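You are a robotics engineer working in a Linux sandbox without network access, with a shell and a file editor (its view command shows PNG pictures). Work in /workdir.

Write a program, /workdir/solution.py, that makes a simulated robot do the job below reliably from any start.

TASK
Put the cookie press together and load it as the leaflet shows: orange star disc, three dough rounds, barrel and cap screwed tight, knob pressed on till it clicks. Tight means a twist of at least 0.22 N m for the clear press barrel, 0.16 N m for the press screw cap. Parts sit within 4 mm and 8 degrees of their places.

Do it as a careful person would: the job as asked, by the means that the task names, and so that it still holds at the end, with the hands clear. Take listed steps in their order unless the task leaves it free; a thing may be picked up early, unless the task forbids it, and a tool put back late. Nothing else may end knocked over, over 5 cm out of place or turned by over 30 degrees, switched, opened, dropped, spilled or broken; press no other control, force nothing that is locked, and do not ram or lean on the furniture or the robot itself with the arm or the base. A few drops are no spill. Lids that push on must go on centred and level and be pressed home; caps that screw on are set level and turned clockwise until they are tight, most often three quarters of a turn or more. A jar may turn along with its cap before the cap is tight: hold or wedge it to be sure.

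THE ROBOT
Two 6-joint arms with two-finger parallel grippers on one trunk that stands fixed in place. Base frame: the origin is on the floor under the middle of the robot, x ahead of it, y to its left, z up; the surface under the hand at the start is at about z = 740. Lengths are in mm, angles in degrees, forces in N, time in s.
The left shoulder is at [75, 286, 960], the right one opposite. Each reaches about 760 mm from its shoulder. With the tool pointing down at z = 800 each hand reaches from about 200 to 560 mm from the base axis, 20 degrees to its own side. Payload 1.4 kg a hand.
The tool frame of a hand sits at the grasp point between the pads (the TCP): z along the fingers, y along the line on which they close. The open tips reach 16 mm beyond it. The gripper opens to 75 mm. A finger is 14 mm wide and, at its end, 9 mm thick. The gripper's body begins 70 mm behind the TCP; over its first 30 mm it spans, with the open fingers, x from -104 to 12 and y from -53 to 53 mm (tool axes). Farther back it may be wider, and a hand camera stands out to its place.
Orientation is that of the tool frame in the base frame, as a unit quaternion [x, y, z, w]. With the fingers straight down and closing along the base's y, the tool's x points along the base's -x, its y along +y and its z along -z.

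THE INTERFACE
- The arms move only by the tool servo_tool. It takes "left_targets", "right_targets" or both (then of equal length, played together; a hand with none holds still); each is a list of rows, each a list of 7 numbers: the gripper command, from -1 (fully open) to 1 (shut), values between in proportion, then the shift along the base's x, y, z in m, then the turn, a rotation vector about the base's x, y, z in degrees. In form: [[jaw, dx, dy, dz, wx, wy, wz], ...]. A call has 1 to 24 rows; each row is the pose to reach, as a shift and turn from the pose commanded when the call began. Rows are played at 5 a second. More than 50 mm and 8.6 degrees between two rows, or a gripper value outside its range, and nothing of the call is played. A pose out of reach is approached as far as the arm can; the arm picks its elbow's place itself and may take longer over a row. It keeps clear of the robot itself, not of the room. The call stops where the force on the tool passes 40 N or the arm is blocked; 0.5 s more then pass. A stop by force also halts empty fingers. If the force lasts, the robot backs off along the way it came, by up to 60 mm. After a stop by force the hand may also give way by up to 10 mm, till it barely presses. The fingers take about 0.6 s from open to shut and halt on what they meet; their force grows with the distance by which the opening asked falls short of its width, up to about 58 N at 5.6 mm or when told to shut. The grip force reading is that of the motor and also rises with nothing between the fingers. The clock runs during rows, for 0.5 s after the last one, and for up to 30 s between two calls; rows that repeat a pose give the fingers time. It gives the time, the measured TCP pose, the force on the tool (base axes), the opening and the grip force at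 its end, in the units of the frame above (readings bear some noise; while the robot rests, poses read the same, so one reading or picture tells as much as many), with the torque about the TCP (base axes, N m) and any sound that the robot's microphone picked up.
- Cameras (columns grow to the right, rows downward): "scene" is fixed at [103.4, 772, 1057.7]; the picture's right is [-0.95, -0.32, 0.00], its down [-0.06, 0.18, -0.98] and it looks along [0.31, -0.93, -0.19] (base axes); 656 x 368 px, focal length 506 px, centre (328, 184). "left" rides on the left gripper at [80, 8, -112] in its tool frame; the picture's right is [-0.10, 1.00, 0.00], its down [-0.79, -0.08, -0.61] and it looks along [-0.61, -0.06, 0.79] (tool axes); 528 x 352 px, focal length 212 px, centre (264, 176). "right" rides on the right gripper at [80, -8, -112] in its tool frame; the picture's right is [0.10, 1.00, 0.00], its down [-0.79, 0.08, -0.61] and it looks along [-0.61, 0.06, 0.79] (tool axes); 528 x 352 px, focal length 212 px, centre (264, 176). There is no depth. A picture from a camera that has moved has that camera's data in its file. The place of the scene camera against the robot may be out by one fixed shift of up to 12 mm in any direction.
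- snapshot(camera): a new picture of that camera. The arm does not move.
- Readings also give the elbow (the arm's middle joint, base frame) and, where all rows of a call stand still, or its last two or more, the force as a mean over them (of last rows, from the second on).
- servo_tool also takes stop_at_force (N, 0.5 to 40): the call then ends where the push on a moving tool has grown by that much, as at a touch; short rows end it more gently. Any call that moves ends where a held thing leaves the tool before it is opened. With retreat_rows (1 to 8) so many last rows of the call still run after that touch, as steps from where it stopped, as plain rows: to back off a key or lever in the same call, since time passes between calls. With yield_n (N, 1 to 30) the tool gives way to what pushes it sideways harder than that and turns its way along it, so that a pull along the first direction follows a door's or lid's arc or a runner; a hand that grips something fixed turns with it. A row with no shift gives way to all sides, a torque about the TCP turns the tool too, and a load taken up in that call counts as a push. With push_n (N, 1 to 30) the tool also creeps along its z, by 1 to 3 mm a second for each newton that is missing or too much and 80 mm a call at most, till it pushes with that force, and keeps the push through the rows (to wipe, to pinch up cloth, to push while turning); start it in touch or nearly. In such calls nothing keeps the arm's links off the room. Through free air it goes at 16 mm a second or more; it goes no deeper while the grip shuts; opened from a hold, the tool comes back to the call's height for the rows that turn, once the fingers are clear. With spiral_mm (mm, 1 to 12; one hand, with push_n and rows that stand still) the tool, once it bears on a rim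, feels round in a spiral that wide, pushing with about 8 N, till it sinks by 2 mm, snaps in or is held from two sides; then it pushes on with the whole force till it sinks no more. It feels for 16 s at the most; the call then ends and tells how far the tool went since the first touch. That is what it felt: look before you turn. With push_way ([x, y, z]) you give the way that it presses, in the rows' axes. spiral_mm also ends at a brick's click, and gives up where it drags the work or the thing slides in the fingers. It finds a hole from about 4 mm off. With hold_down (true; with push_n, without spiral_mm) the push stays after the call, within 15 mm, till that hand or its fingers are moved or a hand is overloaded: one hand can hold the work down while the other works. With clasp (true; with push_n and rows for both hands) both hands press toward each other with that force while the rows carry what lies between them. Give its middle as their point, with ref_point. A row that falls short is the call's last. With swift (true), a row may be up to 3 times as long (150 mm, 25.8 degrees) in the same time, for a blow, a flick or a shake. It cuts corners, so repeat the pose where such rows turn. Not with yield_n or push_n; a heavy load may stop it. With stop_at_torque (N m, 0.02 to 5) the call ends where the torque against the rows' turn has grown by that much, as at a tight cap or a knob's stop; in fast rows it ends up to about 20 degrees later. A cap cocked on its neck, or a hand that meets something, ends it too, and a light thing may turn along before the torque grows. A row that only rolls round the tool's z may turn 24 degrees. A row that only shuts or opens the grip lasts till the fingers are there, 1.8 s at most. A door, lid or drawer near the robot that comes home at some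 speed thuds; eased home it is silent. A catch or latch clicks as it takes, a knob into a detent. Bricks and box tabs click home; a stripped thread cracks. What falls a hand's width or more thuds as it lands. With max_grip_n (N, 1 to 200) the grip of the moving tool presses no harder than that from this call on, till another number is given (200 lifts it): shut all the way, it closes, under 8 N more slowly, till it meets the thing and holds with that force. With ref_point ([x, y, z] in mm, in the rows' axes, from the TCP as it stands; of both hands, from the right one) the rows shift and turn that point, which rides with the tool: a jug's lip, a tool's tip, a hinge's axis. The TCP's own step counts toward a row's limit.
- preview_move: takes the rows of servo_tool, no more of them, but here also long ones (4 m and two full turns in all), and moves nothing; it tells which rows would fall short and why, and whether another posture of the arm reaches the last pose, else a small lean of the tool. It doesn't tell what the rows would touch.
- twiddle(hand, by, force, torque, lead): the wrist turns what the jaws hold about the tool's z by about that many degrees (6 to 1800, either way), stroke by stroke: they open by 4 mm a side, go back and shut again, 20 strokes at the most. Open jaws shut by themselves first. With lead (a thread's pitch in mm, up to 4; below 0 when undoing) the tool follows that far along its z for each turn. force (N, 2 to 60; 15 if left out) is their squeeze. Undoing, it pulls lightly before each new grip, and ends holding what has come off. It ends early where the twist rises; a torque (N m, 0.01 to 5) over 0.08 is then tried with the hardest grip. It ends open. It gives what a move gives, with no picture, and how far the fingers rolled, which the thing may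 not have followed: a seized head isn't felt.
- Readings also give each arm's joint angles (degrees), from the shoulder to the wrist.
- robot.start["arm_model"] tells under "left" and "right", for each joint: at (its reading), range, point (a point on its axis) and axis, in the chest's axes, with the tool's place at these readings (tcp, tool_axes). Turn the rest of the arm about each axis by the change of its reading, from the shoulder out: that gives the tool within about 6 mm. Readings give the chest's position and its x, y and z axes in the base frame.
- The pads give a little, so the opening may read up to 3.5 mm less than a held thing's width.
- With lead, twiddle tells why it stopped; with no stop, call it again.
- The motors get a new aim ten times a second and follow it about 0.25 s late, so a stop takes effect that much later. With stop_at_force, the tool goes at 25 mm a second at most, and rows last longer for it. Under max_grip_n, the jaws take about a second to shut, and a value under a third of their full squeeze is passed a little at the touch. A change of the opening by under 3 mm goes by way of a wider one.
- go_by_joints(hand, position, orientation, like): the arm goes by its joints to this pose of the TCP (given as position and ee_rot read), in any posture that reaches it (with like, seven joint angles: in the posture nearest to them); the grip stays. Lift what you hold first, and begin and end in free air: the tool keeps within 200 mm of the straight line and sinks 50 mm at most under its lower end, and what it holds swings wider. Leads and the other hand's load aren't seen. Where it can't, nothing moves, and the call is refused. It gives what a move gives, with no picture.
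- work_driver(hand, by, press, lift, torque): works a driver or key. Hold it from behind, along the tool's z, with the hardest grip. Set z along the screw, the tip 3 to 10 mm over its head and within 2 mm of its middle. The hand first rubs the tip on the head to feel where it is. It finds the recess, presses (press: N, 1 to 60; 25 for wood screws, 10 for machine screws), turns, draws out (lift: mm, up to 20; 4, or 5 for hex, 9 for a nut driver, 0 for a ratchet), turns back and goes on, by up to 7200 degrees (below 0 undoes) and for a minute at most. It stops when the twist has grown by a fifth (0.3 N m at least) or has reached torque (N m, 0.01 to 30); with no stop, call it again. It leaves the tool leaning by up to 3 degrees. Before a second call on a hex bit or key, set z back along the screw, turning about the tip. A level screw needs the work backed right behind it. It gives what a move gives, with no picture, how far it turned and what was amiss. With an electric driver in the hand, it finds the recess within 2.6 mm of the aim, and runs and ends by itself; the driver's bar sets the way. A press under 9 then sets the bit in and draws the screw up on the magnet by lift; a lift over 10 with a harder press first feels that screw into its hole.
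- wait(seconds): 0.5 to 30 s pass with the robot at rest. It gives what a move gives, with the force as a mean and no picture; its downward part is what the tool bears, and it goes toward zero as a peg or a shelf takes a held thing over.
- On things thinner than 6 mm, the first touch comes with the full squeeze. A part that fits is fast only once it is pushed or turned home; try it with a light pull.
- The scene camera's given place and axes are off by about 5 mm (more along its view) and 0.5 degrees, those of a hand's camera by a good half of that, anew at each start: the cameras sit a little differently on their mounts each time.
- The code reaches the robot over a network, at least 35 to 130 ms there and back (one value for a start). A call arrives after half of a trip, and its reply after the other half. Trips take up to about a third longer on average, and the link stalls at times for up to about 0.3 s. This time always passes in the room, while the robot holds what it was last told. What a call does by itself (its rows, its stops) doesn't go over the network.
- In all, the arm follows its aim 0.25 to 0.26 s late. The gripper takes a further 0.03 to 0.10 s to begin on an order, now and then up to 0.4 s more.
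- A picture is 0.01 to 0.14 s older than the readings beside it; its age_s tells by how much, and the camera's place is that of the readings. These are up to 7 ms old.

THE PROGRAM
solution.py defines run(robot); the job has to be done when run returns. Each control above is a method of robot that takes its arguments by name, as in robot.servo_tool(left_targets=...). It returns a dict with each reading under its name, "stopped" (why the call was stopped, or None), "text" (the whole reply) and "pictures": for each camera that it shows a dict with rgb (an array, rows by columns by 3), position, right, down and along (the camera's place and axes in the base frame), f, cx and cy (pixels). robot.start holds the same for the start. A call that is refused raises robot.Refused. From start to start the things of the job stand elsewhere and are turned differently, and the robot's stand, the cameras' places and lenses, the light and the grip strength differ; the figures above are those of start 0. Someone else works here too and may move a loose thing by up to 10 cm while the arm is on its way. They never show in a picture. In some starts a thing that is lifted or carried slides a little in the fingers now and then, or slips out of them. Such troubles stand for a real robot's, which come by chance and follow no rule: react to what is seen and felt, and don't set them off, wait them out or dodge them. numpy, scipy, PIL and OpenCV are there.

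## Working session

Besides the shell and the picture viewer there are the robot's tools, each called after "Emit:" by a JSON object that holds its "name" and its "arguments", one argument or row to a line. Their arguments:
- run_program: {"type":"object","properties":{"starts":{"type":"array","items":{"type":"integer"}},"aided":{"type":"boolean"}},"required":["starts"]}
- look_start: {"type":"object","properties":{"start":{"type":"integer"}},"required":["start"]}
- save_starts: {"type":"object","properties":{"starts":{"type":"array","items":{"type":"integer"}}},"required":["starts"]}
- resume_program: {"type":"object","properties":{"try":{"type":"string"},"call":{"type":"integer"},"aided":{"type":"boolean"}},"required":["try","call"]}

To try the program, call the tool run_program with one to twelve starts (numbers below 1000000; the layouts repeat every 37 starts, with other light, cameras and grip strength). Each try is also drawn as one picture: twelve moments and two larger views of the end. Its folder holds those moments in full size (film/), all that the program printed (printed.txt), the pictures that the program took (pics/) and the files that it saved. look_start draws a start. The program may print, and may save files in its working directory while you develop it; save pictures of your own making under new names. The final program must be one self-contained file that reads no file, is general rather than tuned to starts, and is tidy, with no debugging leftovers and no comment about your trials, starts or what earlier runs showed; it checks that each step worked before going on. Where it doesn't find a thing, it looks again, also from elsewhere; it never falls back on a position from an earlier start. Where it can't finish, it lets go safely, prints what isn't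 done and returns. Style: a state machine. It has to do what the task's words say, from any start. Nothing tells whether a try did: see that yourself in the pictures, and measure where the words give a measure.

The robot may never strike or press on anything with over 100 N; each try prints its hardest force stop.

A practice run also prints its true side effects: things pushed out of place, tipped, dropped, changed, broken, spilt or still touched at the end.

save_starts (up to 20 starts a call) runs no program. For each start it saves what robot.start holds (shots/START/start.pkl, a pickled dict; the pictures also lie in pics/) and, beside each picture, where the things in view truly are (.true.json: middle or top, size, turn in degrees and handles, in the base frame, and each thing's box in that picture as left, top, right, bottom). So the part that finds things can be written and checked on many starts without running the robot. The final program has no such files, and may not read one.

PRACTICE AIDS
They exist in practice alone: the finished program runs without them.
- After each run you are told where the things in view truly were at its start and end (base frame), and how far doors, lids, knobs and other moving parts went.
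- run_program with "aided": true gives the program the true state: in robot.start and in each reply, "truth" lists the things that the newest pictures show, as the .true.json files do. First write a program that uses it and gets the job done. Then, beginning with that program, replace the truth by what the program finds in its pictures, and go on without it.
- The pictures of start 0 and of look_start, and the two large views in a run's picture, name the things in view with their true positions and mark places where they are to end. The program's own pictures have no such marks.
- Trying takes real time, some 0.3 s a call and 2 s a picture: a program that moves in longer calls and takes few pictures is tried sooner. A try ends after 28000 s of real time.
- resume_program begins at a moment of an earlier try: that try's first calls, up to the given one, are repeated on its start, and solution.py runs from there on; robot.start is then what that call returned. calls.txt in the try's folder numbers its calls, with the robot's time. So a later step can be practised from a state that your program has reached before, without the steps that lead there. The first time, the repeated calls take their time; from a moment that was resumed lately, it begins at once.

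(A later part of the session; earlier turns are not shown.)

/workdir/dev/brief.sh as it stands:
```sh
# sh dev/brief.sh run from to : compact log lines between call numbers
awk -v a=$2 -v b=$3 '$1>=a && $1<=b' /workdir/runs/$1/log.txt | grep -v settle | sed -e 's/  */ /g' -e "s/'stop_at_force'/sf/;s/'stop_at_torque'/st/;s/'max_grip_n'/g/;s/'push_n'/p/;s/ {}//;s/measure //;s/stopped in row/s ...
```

```bash
cd /workdir; cat > dev/sum2.sh <<'E'
# sh dev/sum2.sh run : troubles only
for d in /workdir/runs/${1}*; do echo "== $(basename $d): $(tail -1 $d/log.txt) | retries: $(grep "SUNK" $d/log.txt | awk '{d=$(NF-2)-$NF; if (d>4||d<-4) printf "%s:%s %.1f ", $1, substr($4,1,3), d}') | err: $(grep "ERR" $d/log.txt | sed 's/ t[0-9]* .*ERR//' | awk '{if ($5>2.4||$5<-2.4||$7>2.4||$7<-2.4) printf "%s:%s(%s,%s,%s)p%s ", $1,$2,$5,$7,$9,$11}')"
grep "TROUBLE\|TRACE.*True\|Error\|left the tool\|crack\|thud" $d/log.txt | sed -e 's/  */ /g' | cut -c1-${W:-130} | head -${N:-6}
done
E
sh dev/sum2.sh 037
```

```text
== 037_start11: 577 t990 END 8 | retries:  | err: 
295 t496 TRACE plunger True [262.9 110.3 740. ] true [257, 109, 785] y-109 T0 z740
307 t518 TRACE plunger True [262.1 110.3 740. ] true [257, 109, 785] y-109 T0 z740
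319 t537 TRACE plunger True [262.5 109.7 740. ] true [257, 109, 785] y-109 T0 z740
331 t558 TRACE plunger True [262.6 110.3 740. ] true [257, 109, 785] y-109 T0 z740
343 t581 TRACE plunger True [262.3 110. 740. ] true [257, 109, 785] y-109 T0 z740
355 t602 TRACE plunger True [262.2 110.1 740. ] true [257, 109, 785] y-109 T0 z740
== 037_start12: 439 t722 END 8 | retries:  | err: 
271 t435 . l {} foot [485.1 74.2 891.5] yaw77 F [-5.5 0.9 -2.6] Tz 0.0 w 18.1 stopped in row 10 (left hand): the held thing left t
271 t435 TROUBLE the left hand lost its load
276 t445 TRACE cocoa round True [490.7 63.7 740. ] true [500, 57, 752] y-124 T0 z740
== 037_start13: 565 t949 END 8 | retries: 316:van -4.2  | err: 436:cap(2.6,0.8,-0.8)p12 
86 t154 TROUBLE the disc didn't lie flat
98 t173 TROUBLE the disc didn't lie flat
110 t192 TROUBLE the disc didn't lie flat
122 t210 TROUBLE the disc didn't lie flat
134 t229 TROUBLE the disc didn't lie flat
146 t248 TROUBLE the disc didn't lie flat
== 037_start14: 481 t818 END 8 | retries: 213:coc 7.8  | err: 
== 037_start15: 170 t282 END 0 | retries:  | err: 
59 t113 TROUBLE the fingers missed the orange disc
74 t135 TROUBLE the fingers missed the orange disc
89 t157 TROUBLE the fingers missed the orange disc
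104 t180 TROUBLE the fingers missed the orange disc
119 t202 TROUBLE the fingers missed the orange disc
134 t225 TROUBLE the fingers missed the orange disc
== 037_start16: 435 t748 END 8 | retries:  | err: 
== 037_start17: 441 t765 END 8 | retries: 153:pre -4.8 419:kno 8.8 420:kno 8.1 421:kno 7.0  | err: 
67 t119 TRACE barrel True [601.8 189.9 740. ] true [616, 187, 787] y114 T0 z740
306 t526 . r {} foot [407.8 -27.2 903.7] yaw38 F [-1. -0.3 0.1] Tz 0.0 w 10.2 stopped in row 8 (right hand): the held thing left t
306 t526 TROUBLE the right hand lost its load
311 t532 TRACE cap True [465.1 -12.9 740. ] true [480, -15, 748] y-163 T0 z740
== 037_start19: 121 t204 END 1 | retries: 105:bar 6.4 116:bar 15.4  | err: 108:bar(-8.6,-0.1,-2.4)p1 110:bar(-10.7,-1.4,-1.6)p1 112:bar(-10.6,3.2,-1.5)p1 114:bar(-10.1,0.5,-1.6)p1 
114 t188 TROUBLE the press doesn't stay put
114 t188 TROUBLE the barrel can't be set down
114 t188 TROUBLE the barrel can't be set down
114 t188 TROUBLE the barrel can't be set down
114 t188 TROUBLE the barrel can't be set down
114 t188 TROUBLE the barrel can't be set down
== 037_start2: 384 t635 END 6 | retries:  | err: 
39 t78 TRACE ring True [611.3 43.5 740. ] true [604, 36, 752] y-73 T0 z740
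209 t361 . l {} tcp [466.3 332.2 862.6] yaw4 F [-1. 0. 0.1] Tz 0.01 w 64.9 {'heard': 'thud'}
356 t589 TROUBLE the fingers missed the cap
362 t603 TROUBLE there is no way to take the cap
365 t607 TROUBLE there is no way to take the cap
368 t611 TROUBLE there is no way to take the cap
== 037_start20: 190 t419 END 0 | retries:  | err: 
84 t158 TROUBLE the disc didn't lie flat
98 t193 TROUBLE the disc didn't lie flat
112 t227 TROUBLE the disc didn't lie flat
126 t262 TROUBLE the disc didn't lie flat
140 t296 TROUBLE the disc didn't lie flat
154 t331 TROUBLE the disc didn't lie flat
== 037_start23: 379 t667 END 8 | retries:  | err: 
== 037_start24: 438 t733 END 8 | retries: 145:pre -4.1 225:van -5.8 408:kno -4.3 429:kno -4.8  | err: 
184 t321 . r {} tcp [331.3 -49.5 862.4] yaw43 F [0.3 0.9 0.4] Tz -0.01 w 64.2 {'heard': 'thud'}
```

```bash
cd /workdir; ls; wc -l src/*.py; cat dev/stub.py; cat dev/build.sh; cat dev/sum2.sh
```

```text
dev
pics
runs
shots
solution.py
src
start0
tmp
  144 src/a_geometry.py
  150 src/b_shapes.py
  257 src/c_vision.py
  177 src/d_world.py
  206 src/e_hands.py
  259 src/f_plan.py
  513 src/g_job.py
 1706 total
import sys; sys.path.insert(0,'/workdir/dev')
from harness import go
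def run(robot): go(robot)
cd /workdir; cat src/[a-z]_*.py > dev/press.py
# sh dev/sum2.sh run : troubles only
for d in /workdir/runs/${1}*; do echo "== $(basename $d): $(tail -1 $d/log.txt) | retries: $(grep "SUNK" $d/log.txt | awk '{d=$(NF-2)-$NF; if (d>4||d<-4) printf "%s:%s %.1f ", $1, substr($4,1,3), d}') | err: $(grep "ERR" $d/log.txt | sed 's/ t[0-9]* .*ERR//' | awk '{if ($5>2.4||$5<-2.4||$7>2.4||$7<-2.4) printf "%s:%s(%s,%s,%s)p%s ", $1,$2,$5,$7,$9,$11}')"
grep "TROUBLE\|TRACE.*True\|Error\|left the tool\|crack\|thud" $d/log.txt | sed -e 's/  */ /g' | cut -c1-${W:-130} | head -${N:-6}
done
```

```bash
cd /workdir; cat src/a_geometry.py src/b_shapes.py
```

```text
"""Put the cookie press together and load it, with two arms and their hand cameras.

Lengths are in mm and angles in degrees. A pose is a point and a matrix whose columns are the
tool's axes. The arms' readings are somewhat off, so the program fits their errors to the parts
it sees, and lines each carried part up with the press in one and the same picture.
"""
import contextlib
import copy
import itertools
import math
from collections import Counter
from typing import NamedTuple

import cv2
import numpy as np
from scipy.spatial.transform import Rotation

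TABLE = 740.0
AHEAD, LEFT, UP = np.eye(3)
DOWN = np.diag([-1.0, 1.0, -1.0])


class Trouble(Exception):
    """A step did not work out."""


# ---------------------------------------------------------------- geometry

def turn(vector):
    """The rotation matrix of a rotation vector."""
    x, y, z = (math.radians(v) for v in vector)
    angle = math.sqrt(x * x + y * y + z * z) + 1e-12
    cross = np.array([[0, -z, y], [z, 0, -x], [-y, x, 0]]) / angle
    return np.eye(3) + math.sin(angle) * cross + (1 - math.cos(angle)) * cross @ cross


def turn_of(matrix):
    return Rotation.from_matrix(matrix).as_rotvec(degrees=True)


def attitude(yaw, pitch=0.0):
    """Tool axes with the fingers pitched from straight down toward the direction yaw."""
    return turn([0, 0, yaw]) @ turn([0, -pitch, 0]) @ DOWN


def bearing(vector):
    return math.degrees(math.atan2(vector[1], vector[0]))


def apart(a, b):
    """Distance as seen from above."""
    return math.hypot(a[0] - b[0], a[1] - b[1])


def about(axis, angle):
    """A rotation about x, y or z."""
    c, s = math.cos(math.radians(angle)), math.sin(math.radians(angle))
    rows = ([[1, 0, 0], [0, c, -s], [0, s, c]], [[c, 0, s], [0, 1, 0], [-s, 0, c]],
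            [[c, -s, 0], [s, c, 0], [0, 0, 1]])
    return np.array(rows[axis])


class Kinematics:
    """One arm's links, and the errors that lie between its readings and its true pose.

    The errors are a shift and a lean of its base, six joint offsets and the sag of three joints.
    """

    LOW = np.array([-148.0, -88, 2, -88, 2, -118])
    HIGH = np.array([173.0, 118, 160, 88, 178, 118])
    UPPER, FORE, FORE_UP, WRIST, HAND, HAND_OUT = 264.0, 245.0, 60.0, 74.05, 166.3, 44.05
    USUAL = np.array([0.0] * 12 + [0.04, 0.05, 0.45])
    SPREAD = np.array([6, 6, 4, 0.6, 0.6, 0.1] + [0.8, 1, 1, 1.5, 1.5, 1.5] + [0.04, 0.12, 0.25])

    def __init__(self, side):
        self.side = side
        self.base = np.array([60.0, 300.0 * side, 960.0])
        self.errors = self.USUAL.copy()

    def chain(self, q):
        """Tool point, tool axes and the places of the joints for these joint angles."""
        s = self.side
        plane = about(2, -s * q[0])
        shoulder = self.base + plane[:, 0] * 20
        elbow = shoulder + plane @ about(1, q[1])[:, 2] * self.UPPER
        fore = plane @ about(1, q[1] + q[2] - 90)
        wrist = elbow + fore @ [self.FORE, 0, self.FORE_UP]
        link = fore @ about(1, q[3])
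        knuckle = wrist + link[:, 0] * self.WRIST
        axes = (link @ about(2, s * (q[4] - 90)) @ about(0, -s * q[5]))[:, ::-1] * [-1, 1, 1]
        tcp = knuckle + axes @ [self.HAND_OUT, 0, self.HAND]
        return tcp, axes, (shoulder, elbow, wrist, knuckle)

    def joints(self, tcp, axes):
        """The inverse of chain; None out of reach."""
        s = self.side
        knuckle = tcp - axes @ [self.HAND_OUT, 0, self.HAND] - self.base
        heading = bearing(knuckle)
        local = about(2, -heading) @ axes
        swing = math.degrees(math.asin(max(-1, min(1, local[1, 2]))))
        pitch = math.atan2(-local[2, 2], local[0, 2])
        out = math.hypot(knuckle[0], knuckle[1]) - 20 - self.WRIST * math.cos(pitch)
        up = knuckle[2] + self.WRIST * math.sin(pitch)
        span, fore = math.hypot(out, up), math.hypot(self.FORE, self.FORE_UP)
        if not 60 < span < self.UPPER + fore:
            return None
        lift = math.acos((self.UPPER**2 + span**2 - fore**2) / (2 * self.UPPER * span))
        upper = math.atan2(out, up) - lift
        lower = math.atan2(self.FORE_UP, self.FORE) - math.atan2(
            up - self.UPPER * math.cos(upper), out - self.UPPER * math.sin(upper))
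        rest = (about(1, math.degrees(pitch)) @ about(2, swing)).T @ local[:, 1]
        return np.array([-s * heading, math.degrees(upper), math.degrees(lower - upper) + 90,
                         math.degrees(pitch - lower), 90 + s * swing, -s * bearing(rest[1:])])

    def true_pose(self, q, errors=None):
        errors = self.errors if errors is None else errors
        _, axes, (shoulder, elbow, wrist, knuckle) = self.chain(q)
        weights = [(14.0, (shoulder + elbow) / 2), (10.0, (elbow + wrist) / 2),
                   (6.0, knuckle), (9.0, knuckle + axes[:, 2] * 75)]
        outward = (shoulder - self.base) / 20
        bent = q + errors[6:12]
        for k, joint in enumerate((shoulder, elbow, wrist)):
            moment = sum(weight * (at - joint) for weight, at in weights[k:]) @ outward / 1000
            bent[k + 1] += errors[12 + k] * moment
        tcp, axes, _ = self.chain(bent)
        lean = turn(errors[3:6])
        return self.base + errors[:3] + lean @ (tcp - self.base), lean @ axes

    def solve(self, tcp, axes, rounds=3):
        """The joint readings at which the tool truly has this pose; None out of reach."""
        aim, aim_axes = tcp, axes
        for _ in range(rounds):
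            q = self.joints(aim, aim_axes)
            if q is None:
                return None
            got, got_axes = self.true_pose(q)
            aim, aim_axes = aim + tcp - got, axes @ got_axes.T @ aim_axes
        return self.joints(aim, aim_axes)

    def slack(self, q):
        """How far the joints are from their limits."""
        return -90.0 if q is None else float(min((q - self.LOW).min(), (self.HIGH - q).min()))


# ---------------------------------------------------------------- the parts

class Shape:
    """A body of revolution, with heights counted from its foot.

    solids are tubes (inner radius, outer radius, from, to), rims the circles (radius, height)
    that show as edges, and walls the see-through tubes.
    """

    def __init__(self, solids, rims, walls=()):
        self.solids, self.rims, self.walls = list(solids), list(rims), list(walls)
        self.radius = max(tube[1] for tube in self.solids)
        self.height = max(tube[3] for tube in self.solids)

    def stacked(self, other, height):
        def raised(tubes):
            return [(a, b, low + height, high + height) for a, b, low, high in tubes]
        return Shape(self.solids + raised(other.solids),
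                     self.rims + [(r, z + height) for r, z in other.rims],
                     self.walls + raised(other.walls))


class Body:
    """A shape at a place."""

    def __init__(self, shape, foot, axes=np.eye(3)):
        self.shape, self.foot, self.axes = shape, np.array(foot, float), axes

    @property
    def middle(self):
        return self.foot + self.axes[:, 2] * self.shape.height / 2

    @property
    def tilt(self):
        return math.degrees(math.acos(min(1, self.axes[2, 2])))

    def moved(self, twist):
        """Shifted by the twist's first half and turned about the middle by its second."""
        rotation = turn(twist[3:])
        foot = self.middle + twist[:3] + rotation @ (self.foot - self.middle)
        return Body(self.shape, foot, rotation @ self.axes)

    def placed(self, origin, axes):
        """This body, given in a frame at that pose, in the frame around it."""
        return Body(self.shape, origin + axes @ self.foot, axes @ self.axes)

    def within(self, origin, axes):
        return Body(self.shape, (self.foot - origin) @ axes, axes.T @ self.axes)

    def circle(self, radius, height, count):
        angles = np.arange(count) * 2 * np.pi / count
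        outward = np.column_stack([np.cos(angles), np.sin(angles), 0 * angles])
        return self.foot + (radius * outward + height * UP) @ self.axes.T

    def columns(self):
        """Upright cylinders (x, y, radius, top) that enclose the body."""
        lean = math.sin(math.radians(self.tilt))
        points = [(self.foot + height * self.axes[:, 2], radius)
                  for _, radius, low, high in self.shape.solids for height in (low, high)[lean < 0.1:]]
        return [(x, y, radius, z + radius * lean) for (x, y, z), radius in points]

    def hides(self, points, eye):
        start = (points - self.foot) @ self.axes
        ray = (eye - self.foot) @ self.axes - start + 1e-6
        nearest = -(start * ray)[:, :2].sum(1) / (ray[:, :2] ** 2).sum(1)
        hidden = np.zeros(len(points), bool)
        for inner, outer, low, high in self.shape.solids:
            ends = np.sort((np.array([[low + 1], [high - 1]]) - start[:, 2]) / ray[:, 2], 0).clip(0, 1)
            along = np.vstack([ends, nearest.clip(*ends)])
            off = np.linalg.norm(start[:, :2] + along[..., None] * ray[:, :2], axis=2)
            hidden |= (ends[1] > ends[0]) & (off[2] < outer - 1) & (off[:2].max(0) > inner + 1)
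        return hidden

    def contour(self, eye):
        """Points on the edges that show from the eye, and the edges' directions there."""
        axis, points, tangents = self.axes[:, 2], [], []
        for radius, height in self.shape.rims:
            circle = self.circle(radius, height, int(16 + 1.4 * radius))
            points.append(circle)
            tangents.append(np.cross(axis, circle - self.foot) / radius)
        x, y, _ = (eye - self.foot) @ self.axes
        for _, radius, low, high in self.shape.solids + self.shape.walls:
            if high - low > 8 and math.hypot(x, y) > 2 * radius:
                heights = np.arange(low + 2.5, high - 2, 3.5)[:, None]
                for side in (-1, 1):
                    angle = math.atan2(y, x) + side * math.acos(radius / math.hypot(x, y))
                    offset = self.axes @ [radius * math.cos(angle), radius * math.sin(angle), 0]
                    points.append(self.foot + offset + heights * axis)
                    tangents.append(0 * heights + axis)
        points, tangents = np.vstack(points), np.vstack(tangents)
        shows = ~self.hides(points, eye)
        return points[shows], tangents[shows]


def _kind(name, d): return next((k for k in VIVID + PLAIN if k.name == name), None) or (lambda k: (k.__dict__.update(d), k)[1])(Kind.__new__(Kind))  # DEV
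class Kind:
    """A sort of part and how it looks.

    marks are the level circles by which it is first spotted. Its colour, taken on the circle
    patch if it has one, is log(red / green), log(green / blue) and log brightness, all against
    the table's. It stands this high above the table, give or take the doubt.
    """

    def __init__(self, name, shape, marks, patch=None, colour=(0, 0, 0), shade=0.3, stands=0.0, doubt=0.2):
        self.name, self.shape, self.marks, self.patch = name, shape, marks, patch
        self.colour = np.float32(colour)
        self.spread = np.float32([*(0.06 + 0.25 * np.abs(colour[:2])), shade])
        self.level, self.doubt = TABLE + stands, doubt

    def __reduce__(self): return (_kind, (self.name, self.__dict__))  # DEV

    def likeness(self, colours):
        off = (colours - self.colour) ** 2 @ self.spread**-2
        return 1 / (1 + (off / 6) ** 2)

    def topped(self, part, height):
        """The kind that this one becomes with a part put in at that height."""
        radius, z = part.marks[0]
        marks = [(radius, z + height), RING.marks[1]] if part in (BARREL, CAP) else self.marks
        return Kind("press", self.shape.stacked(part.shape, height), marks)


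DISC_SHAPE = Shape([(0, 23.5, 0, 5)], [(23.5, 4.4), (23.5, 0.4)])
DISC, BLUE, YELLOW = (
    Kind(name, DISC_SHAPE, [(23.5, 4.4)], (20, 5), colour, stands=18, doubt=0.4)
    for name, colour in (("orange disc", (0.56, 0.7, 0.33)), ("blue disc", (-0.4, -0.47, 0)),
                         ("yellow disc", (0.15, 1.05, 0.32))))
ROUND_SHAPE = Shape([(0, 19.5, 0, 24)], [(19.4, 22.3), (19.4, 2)])
COCOA, VANILLA = (
    Kind(name, ROUND_SHAPE, [(19.3, 23)], (12, 24), colour, stands=2, doubt=4)
    for name, colour in (("cocoa round", (0.31, 0.28, -0.67)), ("vanilla round", (0.1, 0.28, 0.32))))
KNOB = Kind("knob", Shape([(0, 11, 0, 14), (0, 18, 14, 24), (0, 14, 24, 28)],
                          [(11, 0.3), (17.6, 14), (17.7, 24), (13.7, 28)]),
            [(17.7, 24)], (10, 28), (1.03, 0.11, 0.18))
CAP = Kind("cap", Shape([(6, 29, 0, 16)], [(28.5, 15.7), (29, 0.3), (8, 17), (6, 14.5)]),
           [(28.5, 15.7), (7, 16)], (18, 17), (0.02, 0.04, 0), shade=0.5)
RING = Kind("ring", Shape([(24.7, 29, 0, 23), (20, 26, 0, 8)],
                          [(26.2, 24), (24.7, 22), (28.5, 23.3), (29, 0), (20, 7.7)]),
            [(25.5, 23), (28.5, 23.3)], (24, 24), (0.01, 0.04, -0.45), shade=0.8)
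PLUNGER = Kind("plunger", Shape([(0, 20.5, 0, 10), (0, 5.5, 10, 78), (0, 4, 78, 90)],
                                [(20.4, 9.6), (20.4, 0.3), (5.5, 10), (5.5, 77.7), (3.7, 89.5)]),
               [(20.4, 9.6)], (14, 10), (0.02, 0.04, 0.28), shade=0.15)
BARREL = Kind("barrel", Shape([(21.3, 24, 0, 13), (21.3, 24, 75, 95)],
                              [(21.6, 94.7), (23.7, 94.7), (23.8, 75), (21.3, 75), (21.2, 13),
                               (24, 13), (24, 1)], [(21.3, 24, 13, 75)]),
              [(22.5, 94.7), (21.2, 13)], (22.6, 95), (0.01, 0.03, 0.2))
VIVID = (DISC, BLUE, YELLOW, KNOB)
PLAIN = (COCOA, COCOA, VANILLA, CAP, RING, PLUNGER, BARREL)
```

```bash
cd /workdir; cat src/c_vision.py
```

```text
# ---------------------------------------------------------------- pictures

CELL = 2.5

# Tool x, distance outward from the pad, and tool z, along a finger's edges as its camera sees them.
FINGER_EDGES = ([(7.16, 1.94, 14), (8.27, 6.19, -15.04), (9.83, 19.56, -51.12), (13.19, 18.1, -58)],
                [(-7.93, 0, 13), (-36.9, 0, -30)])
FINGER_CORNERS = np.array([(7, 0, 16), (7, 3, 16), (-8, 0, 16), (-8, 3, 16), (10, 21, -51),
                           (-62, 0, -58), (13, 0, -58), (13, 21, -58)], float)
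PALM_CORNERS = np.array(list(itertools.product((-60, 14), (-56, 56), (-58, -104))), float)


def on_finger(points, side, width):
    return (np.array(points, float) + [0, width / 2, 0]) * [1, side, 1]


def edge_field(image, scale=1):
    """Edge strength from 0 to 1, as a vector at twice the angle of the edge's normal."""
    image = cv2.resize(image.astype(np.float32), None, fx=scale, fy=scale, interpolation=cv2.INTER_CUBIC)
    image = cv2.GaussianBlur(image, (0, 0), 0.55 * scale)
    gx, gy = (cv2.Sobel(image, -1, k, 1 - k, scale=scale / 8) for k in (1, 0))
    xx, yy, xy = (cv2.transform(a, np.full((1, 3), 1 / 3)) for a in (gx * gx, gy * gy, gx * gy))
    size = np.sqrt(xx + yy) + 1e-3
    norm = size * (cv2.dilate(size, np.ones((2 * scale + 1,) * 2)) + 4)
    return np.dstack([(xx - yy) / norm, 2 * xy / norm])


def sample(image, pixels):
    pixels = np.asarray(pixels, np.float32) - 0.5
    return cv2.remap(image, pixels, None, cv2.INTER_LINEAR)


def disk(radius):
    reach = int(radius / CELL)
    x, y = np.mgrid[-reach:reach + 1, -reach:reach + 1]
    return (np.hypot(x, y) <= radius / CELL).astype(np.uint8)


def annulus(radius):
    """Weights on a circle in the grid, and twice the angle round it."""
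    reach = int(radius / CELL) + 2
    y, x = np.mgrid[-reach:reach + 1, -reach:reach + 1]
    weights = np.exp(-((np.hypot(x, y) - radius / CELL) / 0.7) ** 2)
    return np.float32(weights / weights.sum()), np.float32(2 * np.arctan2(y, x))


class Grid:
    """Cells on the table, all over the work area or only round a point; rows run along x."""

    def __init__(self, around=(0, 0), reach=1000):
        self.x = np.arange(max(150, around[0] - reach), min(860, around[0] + reach), CELL, np.float32)
        self.y = np.arange(max(-400, around[1] - reach), min(440, around[1] + reach), CELL, np.float32)

    def distance_from(self, point):
        return np.sqrt((self.x[:, None] - float(point[0])) ** 2 + (self.y - float(point[1])) ** 2)

    def peak(self, values):
        """The cell with the highest value, and its place on the table."""
        row, column = np.unravel_index(values.argmax(), values.shape)
        return (row, column), np.array([self.x[row], self.y[column], TABLE], float)

    def read(self, values, points):
        rows = ((points[..., 0] - self.x[0]) / CELL).round().astype(int).clip(0, len(self.x) - 1)
        columns = ((points[..., 1] - self.y[0]) / CELL).round().astype(int).clip(0, len(self.y) - 1)
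        return values[rows, columns]


def shifts(*pairs):
    """Twists that shift along each direction by its span."""
    return np.array([[*(span * np.asarray(way)), 0, 0, 0] for way, span in pairs])


def leans(*pairs):
    return np.roll(shifts(*pairs), 3, axis=1)


def camera_pose(picture):
    return np.array(picture["position"]), np.column_stack([picture[k] for k in ("right", "down", "along")])


class View:
    """A picture of a hand camera, and where it was taken from."""

    def __init__(self, hand, picture):
        self.hand, self.rgb, self.width = hand, picture["rgb"], hand.width
        self.focal, self.centre = picture["f"], np.array([picture["cx"], picture["cy"]])
        self.told, self.load, self.white, self.sightings = camera_pose(picture), hand.load, None, []
        self.locate()
        self.slopes = np.column_stack([self.shift_by(error) for error in np.eye(len(hand.arm.errors))])
        self.free = np.ones(self.rgb.shape[:2], np.uint8)
        for corners in [PALM_CORNERS] + [on_finger(FINGER_CORNERS, s, self.width) for s in (-1, 1)]:
            pixels = self.project(self.tcp + corners @ self.tool.T)
            cv2.fillConvexPoly(self.free, cv2.convexHull(pixels.astype(np.int32)), 0)
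        self.free = cv2.erode(self.free, np.ones((9, 9)))

    def locate(self):
        """Work out the camera's true pose by what is known of the arm's errors."""
        point, axes = self.hand.told_mount
        tool = self.told[1] @ axes.T
        self.q = self.hand.arm.joints(self.told[0] - tool @ point, tool)
        self.tcp, self.tool = self.hand.arm.true_pose(self.q)
        self.eye, self.axes = self.tcp + self.tool @ self.hand.eye, self.tool @ axes

    def shift_by(self, error):
        """How the camera shifts and turns with an error of the arm."""
        tcp, tool = self.hand.arm.true_pose(self.q, self.hand.arm.errors + 0.1 * error)
        return 10 * np.append(tcp + tool @ self.hand.eye - self.eye, turn_of(tool @ self.tool.T))

    def project(self, points):
        x, y, z = self.axes.T @ (points - self.eye).reshape(-1, 3).T
        scale = self.focal / np.maximum(z, 1)
        pixels = np.column_stack([self.centre[0] + scale * x, self.centre[1] + scale * y])
        return pixels.reshape(*points.shape[:-1], 2)

    def shows(self, points, past_fingers=False):
        """Which points lie in the picture and are not behind the gripper or its load."""
        pixels = self.project(points)
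        free = np.ones_like(self.free) if past_fingers else self.free
        shown = sample(free, pixels[None])[0] > 0
        if self.load is not None and not past_fingers:
            shown &= ~self.load.placed(self.tcp, self.tool).hides(points, self.eye)
        return shown

    def table_colour(self):
        """The median colour of the middle of the table; None if little of it shows."""
        points = np.array(list(itertools.product(range(350, 610, 8), range(-240, 240, 8), [TABLE])))
        points = points[self.shows(points)]
        if len(points) > 100:
            return np.median(sample(self.rgb, self.project(points)[None])[0], axis=0)
        return None

    def balance(self):
        """Take the table's colour for white, at this picture's brightness."""
        colour, white = self.table_colour(), self.hand.white
        self.white = white if colour is None else white * np.clip(colour[1] / white[1], 0.8, 1.25)

    def tint(self, colours):
        logs = np.log((colours + np.float32(8)) / np.float32(self.white + 8))
        red, green, blue = np.moveaxis(logs, -1, 0)
        return np.stack([red - green, green - blue, np.maximum(np.maximum(red, green), blue)], -1)

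    def likeness(self, kind, body, past_fingers=False):
        """How well the colour on this body agrees with that of its kind, from 0 to 1."""
        if kind.patch is None:
            return 1.0
        points = body.circle(*kind.patch, 24)
        points = points[self.shows(points, past_fingers) & ~body.hides(points, self.eye)]
        if len(points) < 6:
            return 0.0
        colours = sample(self.rgb, self.project(points)[None])[0]
        return float(kind.likeness(self.tint(np.median(colours, axis=0))))

    def filling(self, body, mouth):
        """The kind whose colour shows on a body's top, down in a tube with its mouth on this point."""
        points = np.vstack([body.circle(radius, body.shape.height, 3 * radius) for radius in range(6, 19, 2)])
        crossing = points + (self.eye - points) * (mouth[2] - points[0, 2]) / (self.eye[2] - points[0, 2])
        points = points[(np.linalg.norm(crossing - mouth, axis=1) < 19) & self.shows(points)]
        if not len(points):
            return None
        tints = self.tint(sample(self.rgb, self.project(points)[None])[0])
        warmth = tints[:, 0] + tints[:, 1]
        unshaded = np.median(tints[warmth >= np.median(warmth)], axis=0) + [0, 0, 0.4]
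        return min((DISC, COCOA, VANILLA, RING), key=lambda kind: (unshaded - kind.colour) ** 2 @ [16, 16, 1])

    def overhead(self, grid, height):
        """The level at this height as if seen from above, and what shows of it."""
        corner = np.array([grid.x[0], grid.y[0], height]) - self.eye
        lens = np.array([[self.focal, 0, self.centre[0] - 0.5], [0, self.focal, self.centre[1] - 0.5], UP])
        warp = lens @ self.axes.T @ np.column_stack([CELL * LEFT, CELL * AHEAD, corner])
        image, shown = (cv2.warpPerspective(source, warp, (len(grid.y), len(grid.x)),
                                            flags=cv2.WARP_INVERSE_MAP | cv2.INTER_LINEAR)
                        for source in (self.rgb, self.free))
        rows, columns = np.ogrid[:len(grid.x), :len(grid.y)]
        shown[warp[2, 0] * columns + warp[2, 1] * rows < -warp[2, 2]] = 0
        return image, cv2.erode(shown, np.ones((3, 3))).astype(np.float32)

    def nearness(self, grid):
        """A weight that falls off for cells far from the camera."""
        return np.minimum(1, 300**2 / (grid.distance_from(self.eye) ** 2 + float(self.eye[2] - TABLE) ** 2))

    def evidence(self, kind, level, grid):
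        """A map of how much each place looks like a part of this kind, and a map of its weight."""
        score, weight, colour = 1.0, 1.0, 1.0
        for radius, height in kind.marks:
            image, shown = self.overhead(grid, level + height)
            field = edge_field(image) * shown[..., None]
            ring, angle = annulus(radius)
            share = cv2.filter2D(shown, -1, ring)
            found = (cv2.filter2D(field[..., 0], -1, ring * np.cos(angle))
                     + cv2.filter2D(field[..., 1], -1, ring * np.sin(angle)))
            score = score * cv2.dilate(found.clip(0) / np.maximum(share, 0.7), np.ones((2, 2)))
            weight = (share > 0.7) * np.float32(weight)
        if kind.patch:
            image, _ = self.overhead(grid, level + kind.patch[1])
            colour = cv2.filter2D(kind.likeness(self.tint(image)), -1, annulus(kind.patch[0])[0])
        return score ** (1 / len(kind.marks)) * colour * weight, weight * self.nearness(grid)

    def align(self, points, tangents, motions, masked=True):
        """How much of each motion, from -1 to 1, lays these edge points best on the picture's edges.

        Also gives the mean edge strength found.
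        """
        pixels = self.project(points)
        way = self.project(points + 0.1 * tangents) - pixels
        angle = 2 * np.arctan2(way[:, 1], way[:, 0])
        normals = -np.column_stack([np.cos(angle), np.sin(angle)]) / len(points)
        reach = np.array([np.abs(self.project(points + m) - pixels).max() for m in motions])
        low = np.maximum(pixels.min(0) - reach.sum() - 6, 0).astype(int)
        high = (pixels.max(0) + reach.sum() + 6).astype(int)
        crop = np.s_[low[1]:high[1], low[0]:high[0]]
        field = edge_field(self.rgb[crop], 2)
        if masked:
            field *= self.free[crop].repeat(2, 0).repeat(2, 1)[..., None]

        def scores(amounts):
            moved = np.float32(points) + np.tensordot(np.float32(amounts), np.float32(motions), 1)
            return np.tensordot(sample(field, (self.project(moved) - low) * 2), normals, 2)

        counts = np.ceil(reach / max(0.9, (np.prod(2 * reach + 1) / 10000) ** (1 / len(reach))))
        grid = np.array(list(itertools.product(*(np.linspace(-1, 1, 2 * int(n) + 1) for n in counts))))
        best = grid[np.argmax(scores(grid) - 0.02 * (grid**2).sum(1))]
        around = np.array(list(itertools.product((0, -1, 1), repeat=len(motions)))) / counts
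        for step in np.repeat([0.6, 0.3, 0.15, 0.07], 3):
            found = scores(best + step * around)
            best = best + step * around[found.argmax()]
        return best, float(found.max())

    def fit(self, body, twists, others=(), held=False):
        """Move a body, by up to these twists, till it matches the picture.

        Gives the moved body and its mean edge strength, which is 0 if too little of it shows.
        """
        for scale in (1, 0.2):
            points, tangents = body.contour(self.eye)
            shown = self.shows(points, held)
            for other in others:
                shown &= ~other.hides(points, self.eye)
            if shown.mean() < (0.3 if self.load else 0.6) or shown.sum() < 30:
                return body, 0.0
            points, tangents = points[shown], tangents[shown]
            motions = [t[:3] + np.cross(np.radians(t[3:]), points - body.middle) for t in twists * scale]
            amounts, score = self.align(points, tangents, np.array(motions), not held)
            body = body.moved(amounts @ twists * scale)
        return body, score

    def finger_offset(self):
        """How far the fingers appear from where they are expected, in tool axes."""
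        points, tangents = [], []
        for side, edge in itertools.product((-1, 1), FINGER_EDGES):
            corners = on_finger(edge, side, self.width) @ self.tool.T + self.tcp
            for a, b in zip(corners, corners[1:]):
                points += list(np.linspace(a, b, int(np.linalg.norm(b - a) / 2.5) + 2)[1:-1])
                tangents += [(b - a) / np.linalg.norm(b - a)] * (len(points) - len(tangents))
        motions = 8 * self.tool.T[:, None] * np.ones((len(points), 1))
        return 8 * self.align(np.array(points), np.array(tangents), motions, masked=False)[0]
```

```bash
cd /workdir; cat src/d_world.py src/e_hands.py
```

```text
# ---------------------------------------------------------------- what stands where

class Thing:
    """A part, the level on which it should stand, and how far that is in doubt."""

    def __init__(self, kind, body):
        self.kind, self.body = kind, body
        self.level, self.doubt = kind.level, kind.doubt


def level_shifts(span):
    return shifts((AHEAD, span), (LEFT, span))


def cheapest(entries):
    return min(entries, key=lambda entry: entry[0])


class World:
    """The things on the table, fitted together with the arms' errors to all pictures."""

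    SURE = 0.25

    def __init__(self, arms):
        self.arms, self.things, self.views = arms, [], []

    def others(self, thing):
        return [other.body for other in self.things if other is not thing]

    @staticmethod
    def match(view, kind, body, span, others=()):
        """The body fitted to a picture, and how surely it is a part of that kind."""
        body, strength = view.fit(body, level_shifts(span), others)
        return body, strength and strength * view.likeness(kind, body)

    def sight(self, view):
        """Note where in a picture the things show that are still at their places."""
        view.sightings = []
        for thing in self.things:
            body, quality = self.match(view, thing.kind, thing.body, 4, self.others(thing))
            if quality > self.SURE:
                view.sightings.append((thing, view.project(body.middle), body.shape.height / 2))

    def learn(self, view):
        """Mend the arms' errors and the things' places by one more picture."""
        self.sight(view)
        self.views.append(view)
        self.adjust()

    def unpin(self, thing):
        """Part a thing that moves from the pictures of its old place."""
        former = copy.copy(thing)
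        for view in self.views:
            view.sightings = [(former if seen is thing else seen, *rest) for seen, *rest in view.sightings]

    def measure(self, view, thing):
        """Put a thing's place right by a picture from close by; False if it isn't about there."""
        body, quality = self.match(view, thing.kind, thing.body, 7, self.others(thing))
        if quality < self.SURE:
            return False
        if apart(body.foot, thing.body.foot) > 4:
            self.unpin(thing)
        thing.body = body
        return True

    def trace(self, thing, views, reach=1000):
        """Find again a thing that was moved; False if these pictures don't show it."""
        grid = Grid(thing.body.foot, reach)
        levels = np.arange(TABLE, thing.kind.level + 1, 9)
        quality, bodies = max((self.search(thing.kind, level, views, grid, 3, thing) for level in levels),
                              key=lambda found: found[0])
        if quality < self.SURE or not bodies:
            return False
        self.unpin(thing)
        thing.body = Body(thing.kind.shape, np.median([body.foot for body in bodies.values()], axis=0))
        thing.level = thing.body.foot[2]
        return True

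    def search(self, kind, level, views, grid, slack, itself=None):
        """The likeliest place of a part: how sure it is, and its body in each view that shows it."""
        maps = [view.evidence(kind, level, grid) for view in views]
        total = sum(cv2.dilate(score, disk(slack)) * weight for score, weight in maps)
        total /= sum(weight for _, weight in maps) + 0.3
        for other in self.others(itself):
            total[grid.distance_from(other.foot) < other.shape.radius + kind.shape.radius - 6] = 0
        best = 0.0, {}
        for _ in range(4):
            cell, place = grid.peak(total)
            if total[cell] <= 0.05 + best[0] / 2:
                break
            away = grid.distance_from(place)
            bodies, merit, count = {}, 0.0, 0.3
            for view, (score, weight) in zip(views, maps):
                if weight[cell] > 0:
                    foot = grid.peak((score + 1) * (away <= slack + CELL))[1] + (level - TABLE) * UP
                    body, quality = self.match(view, kind, Body(kind.shape, foot), 4, self.others(itself))
                    merit, count = merit + quality * weight[cell], count + (quality > 0) * weight[cell]
                    if quality > self.SURE:
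                        bodies[view] = body
            best = max(best, (merit / count, bodies), key=lambda found: found[0])
            total[away < 25 + slack] = 0
        return best

    def find(self, kind, slack):
        """Search all pictures for a part and enter it among the things, if it shows."""
        quality, bodies = self.search(kind, kind.level, self.views, Grid(), slack)
        if quality > 0.8 * self.SURE and bodies:
            thing = Thing(kind, Body(kind.shape, np.median([body.foot for body in bodies.values()], axis=0)))
            self.things.append(thing)
            for view, body in bodies.items():
                view.sightings.append((thing, view.project(body.middle), body.shape.height / 2))

    def adjust(self, tolerances=(2.0, 2.0)):
        """Least squares for the arms' errors and the things' places; misfits past the tolerance count less."""
        views = [view for view in self.views if view.sightings]
        things = list(dict.fromkeys(s[0] for view in views for s in view.sightings))
        size = len(Kinematics.USUAL)
        first = {owner: size * k for k, owner in enumerate(self.arms)}
        first.update({thing: size * len(self.arms) + 3 * k for k, thing in enumerate(things)})
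        for tolerance in tolerances:
            weights = np.concatenate([arm.SPREAD for arm in self.arms]
                                     + [[100, 100, thing.doubt] for thing in things]) ** -2.0
            wanted = np.concatenate([arm.USUAL - arm.errors for arm in self.arms]
                                    + [(thing.level - thing.body.foot[2]) * UP for thing in things])
            normal, pull = np.diag(weights), weights * wanted
            for view in views:
                slopes, misses, spread = self.linearise(view, first, len(pull), tolerance)
                weighted = np.linalg.solve(spread, slopes)
                normal += slopes.T @ weighted
                pull += misses @ weighted
            step = np.linalg.solve(normal, pull)
            for arm in self.arms:
                arm.errors = arm.errors + step[first[arm]:][:size]
            for thing in things:
                thing.body = thing.body.moved(np.append(step[first[thing]:][:3], np.zeros(3)))
            for view in self.views:
                view.locate()

    @staticmethod
    def linearise(view, first, size, tolerance):
        """A picture's misfits, their slopes against the unknowns, and their covariance."""
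        slopes = np.zeros((2 * len(view.sightings), size))
        by_pose, misses, noise = [], [], []
        for k, (thing, pixel, height) in enumerate(view.sightings):
            point = thing.body.foot + height * UP
            x, y, z = (point - view.eye) @ view.axes
            by_point = view.focal / z * np.array([[1, 0, -x / z], [0, 1, -y / z]]) @ view.axes.T
            slopes[2 * k:2 * k + 2, first[thing]:first[thing] + 3] = by_point
            by_pose.append(np.hstack([-by_point, np.radians(np.cross(by_point, point - view.eye))]))
            miss = pixel - view.project(point)
            blur = math.hypot(0.3, (0.2 + 0.2 * thing.doubt) * view.focal / z)
            misses += list(miss)
            noise += [blur**2 * (1 + miss @ miss / tolerance**2) ** 2] * 2
        by_pose, start = np.vstack(by_pose), first[view.hand.arm]
        slopes[:, start:start + view.slopes.shape[1]] = by_pose @ view.slopes
        wobble = by_pose * np.repeat([0.4, 0.1], 3)
        return slopes, np.array(misses), np.diag(noise) + wobble @ wobble.T

    def missing(self):
        return list((Counter(VIVID + PLAIN) - Counter(thing.kind for thing in self.things)).elements())

    def take_stock(self):
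        """Fit the arms' errors to the vivid parts, then find the others by the mended poses."""
        self.things = []
        for view in self.views:
            view.sightings = []
        for kind in VIVID:
            self.find(kind, 30)
        self.adjust((100, 30, 10, 5, 3))
        for kind in self.missing():
            self.find(kind, 5)
            self.adjust((5,))
        for view in self.views:
            self.sight(view)
        self.adjust()


# ---------------------------------------------------------------- moving the arms

# With the elbow's angle under this, the arm is nearly straight and the hand swings at each quick move.
STRAIGHT = 42.0


def steps_between(a, b, step, angle=7.0):
    """Into how many rows the way between two poses has to be cut."""
    return 1 + int(max(np.linalg.norm(b[0] - a[0]) / step, np.linalg.norm(turn_of(b[1] @ a[1].T)) / angle))


class Link:
    """The robot, its latest readings and the sounds that it has heard."""

    def __init__(self, robot):
        self.robot, self.now, self.heard = robot, robot.start, ""

    def servo(self, **arguments):
        try:
            self.now = self.robot.servo_tool(**arguments)
        except self.robot.Refused as refusal:
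            raise Trouble(f"a move was refused ({refusal})") from refusal
        self.heard += str(self.now.get("heard", ""))
        return self.now


class Hand:
    """An arm with its gripper and camera.

    load is the body that it holds, in the tool's frame; lost is where the last one slipped out.
    """

    def __init__(self, link, name, side):
        self.link, self.name, self.side, self.arm = link, name, side, Kinematics(side)
        self.jaw, self.load, self.lost, self.white = -1.0, None, None, None
        tcp, axes = self.told_pose
        eye, eye_axes = camera_pose(link.now["pictures"][name])
        self.told_mount = (eye - tcp) @ axes, axes.T @ eye_axes
        self.eye = self.told_mount[0]

    def reading(self, name):
        return np.array(self.link.now[f"{self.name}_{name}"], float)

    @property
    def width(self):
        return float(self.reading("gripper_width"))

    @property
    def told_pose(self):
        return self.reading("position"), Rotation.from_quat(self.reading("ee_rot")).as_matrix()

    @property
    def q(self):
        q = self.arm.joints(*self.told_pose)
        return np.delete(self.reading("joint angles"), 2) if q is None else q

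    @property
    def pose(self):
        return self.arm.true_pose(self.q)

    @property
    def carried(self):
        return self.load.placed(*self.pose)

    def facing(self, point, swing=0.0, pitch=0.0):
        """Tool axes at a point, swung from the direction in which the arm reaches out to it."""
        return attitude(bearing(point - self.arm.base) + swing, pitch)

    def reaches(self, tcp, axes, slack=2.0):
        """The joint angles for a pose, or None if it is too near the arm's limits."""
        q = self.arm.solve(tcp, axes, 2)
        return q if self.arm.slack(q) >= slack else None

    def aim(self, tcp, axes):
        """What the readings will say at a true pose."""
        q = self.arm.solve(tcp, axes)
        if self.arm.slack(q) < -2:
            raise Trouble(f"the {self.name} arm can't reach far enough")
        return self.arm.chain(q)[:2]

    def servo(self, moves, **options):
        """Play rows of a shift and a turn; False if the call was stopped."""
        rows = [[float(v) for v in (self.jaw, *np.divide(shift, 1000), *spin)] for shift, spin in moves]
        stopped = self.link.servo(**{f"{self.name}_targets": rows}, **options)["stopped"]
        if self.load is not None and (self.width < 3 or "left the tool" in (stopped or "")):
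            self.lost, self.load = self.carried, None
            raise Trouble(f"the {self.name} hand lost its load")
        return not stopped

    def eased(self, poses):
        """These poses, with short steps and a rest added where the arm is nearly straight."""
        way, last, rest = [], self.q, 0
        for pose in poses:
            q = self.arm.joints(*pose)
            q = last if q is None else q
            count = int(abs(min(q[2], STRAIGHT) - min(last[2], STRAIGHT)) / 0.4)
            way += [self.arm.chain(between)[:2] for between in np.linspace(last, q, count + 2)[1:-1]] + [pose]
            last, rest = q, 8 if count else max(0, rest - 1)
        return way + way[-1:] * rest

    def play(self, poses, **options):
        """Go through poses as the readings tell them, which also takes out the arm's lag so far."""
        poses = self.eased(poses)
        for first in range(0, len(poses), 22):
            tcp, axes = self.told_pose
            moves = [(p - tcp, turn_of(a @ axes.T)) for p, a in poses[first:first + 22]]
            if not self.servo(moves, **options):
                return False
        return True

    def nudge(self, shift=(0, 0, 0), rest=0, **options):
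        """Shift from the commanded pose, then stand still for some rows."""
        return self.servo([(shift, np.zeros(3))] * (1 + rest), **options)

    def screw(self, angle, rows=1, rest=0, **options):
        """Turn clockwise about the true vertical, from the commanded pose."""
        tcp, axes = self.pose
        (start, start_axes), *poses = (self.aim(tcp, turn(-a * UP) @ axes) for a in np.linspace(0, angle, rows + 1))
        return self.servo([(p - start, turn_of(a @ start_axes.T)) for p, a in poses + poses[-1:] * rest], **options)

    def glide(self, tcp, axes, step=15.0, **options):
        """Go straight to a pose."""
        start, goal = self.told_pose, self.aim(tcp, axes)
        spin = turn_of(goal[1] @ start[1].T)
        shares = np.linspace(0, 1, steps_between(start, goal, step) + 1)[1:]
        poses = [(start[0] + s * (goal[0] - start[0]), turn(s * spin) @ start[1]) for s in shares]
        return self.play(poses + [goal], **options)

    def settle(self, tcp, axes, within=0.5):
        """Come to rest right at a pose, always from the same side so that friction acts alike."""
        goal = self.aim(tcp, axes)
        detour = goal[0] + self.facing(tcp) @ [0, 3, -3], goal[1]
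        for _ in range(4):
            if apart(self.told_pose[0], goal[0]) < within and abs(self.told_pose[0][2] - goal[0][2]) < 1.5:
                return
            self.play([detour, detour, goal, goal])

    def follow(self, way):
        """Go along joint angles."""
        poses = [self.arm.chain(q)[:2] for q in way]
        if not self.play(poses + poses[-1:]):
            raise Trouble(f"the {self.name} arm was stopped on its way")

    def sink(self, depth, force=5.0):
        """Feel downward, by about this depth at most, till the tool bears on something."""
        tcp, axes = self.pose
        way = self.aim(tcp - depth * UP, axes)[0] - self.aim(tcp, axes)[0]
        push = {"push_n": force, "push_way": list(way / np.linalg.norm(way))}
        height, rows = tcp[2], min(23, int(depth / 4))
        while height > tcp[2] - depth - 8:
            self.nudge(rest=rows, **push)
            before, height, rows = height, self.pose[0][2], 2
            if before - height < 1.5:
                return

    def withdraw(self, distance):
        """Go back and up, as far as the arm reaches."""
        tcp, axes = self.pose
        for share, way in itertools.product((1, 0.75, 0.5, 0.25), (UP - axes[:, 2], -axes[:, 2])):
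            goal = tcp + share * distance * way / np.linalg.norm(way)
            if self.reaches(goal, axes, 0) is not None:
                self.glide(goal, axes, 10)
                return

    def grip(self, force):
        self.jaw = 1.0
        self.nudge(rest=1, max_grip_n=force)

    def open(self, width=75.0):
        jaw = 1 - min(width, 75) / 37.5
        if jaw != self.jaw:
            self.jaw, self.load = jaw, None
            self.nudge()

    def look(self):
        view = View(self, self.link.robot.snapshot(camera=self.name)["pictures"][self.name])
        if self.white is not None:
            view.balance()
        return view

    def inspect_load(self):
        """Take a picture and see in it how the load sits in the fingers."""
        view = self.look()
        x, y, z = view.tool.T
        before = self.load.placed(view.tcp, view.tool)
        body, _ = view.fit(before, np.vstack([shifts((x, 5), (y, 1.5), (z, 5)), leans((y, 6))]), held=True)
        points = before.contour(view.eye)[0]
        moved = body.foot + (points - before.foot) @ before.axes @ body.axes.T
        if np.linalg.norm(view.project(moved) - view.project(points), axis=1).mean() > 1.5:
            self.load = view.load = body.within(view.tcp, view.tool)
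        return view

    def deepen(self, drop):
        """Take the load to be this much lower than thought, along the ray on which the camera sees it."""
        ray = self.load.middle - self.eye
        self.load = self.load.moved(np.append(-drop * ray / (ray @ self.load.axes[:, 2]), np.zeros(3)))

    def calibrate(self, views):
        """Find the camera's place by the fingers, and its white balance by the table."""
        self.eye = self.eye - np.median([view.finger_offset() for view in views], axis=0)
        self.white = np.median([c for c in map(View.table_colour, views) if c is not None], axis=0)
        for view in views:
            view.locate()
            view.balance()
```

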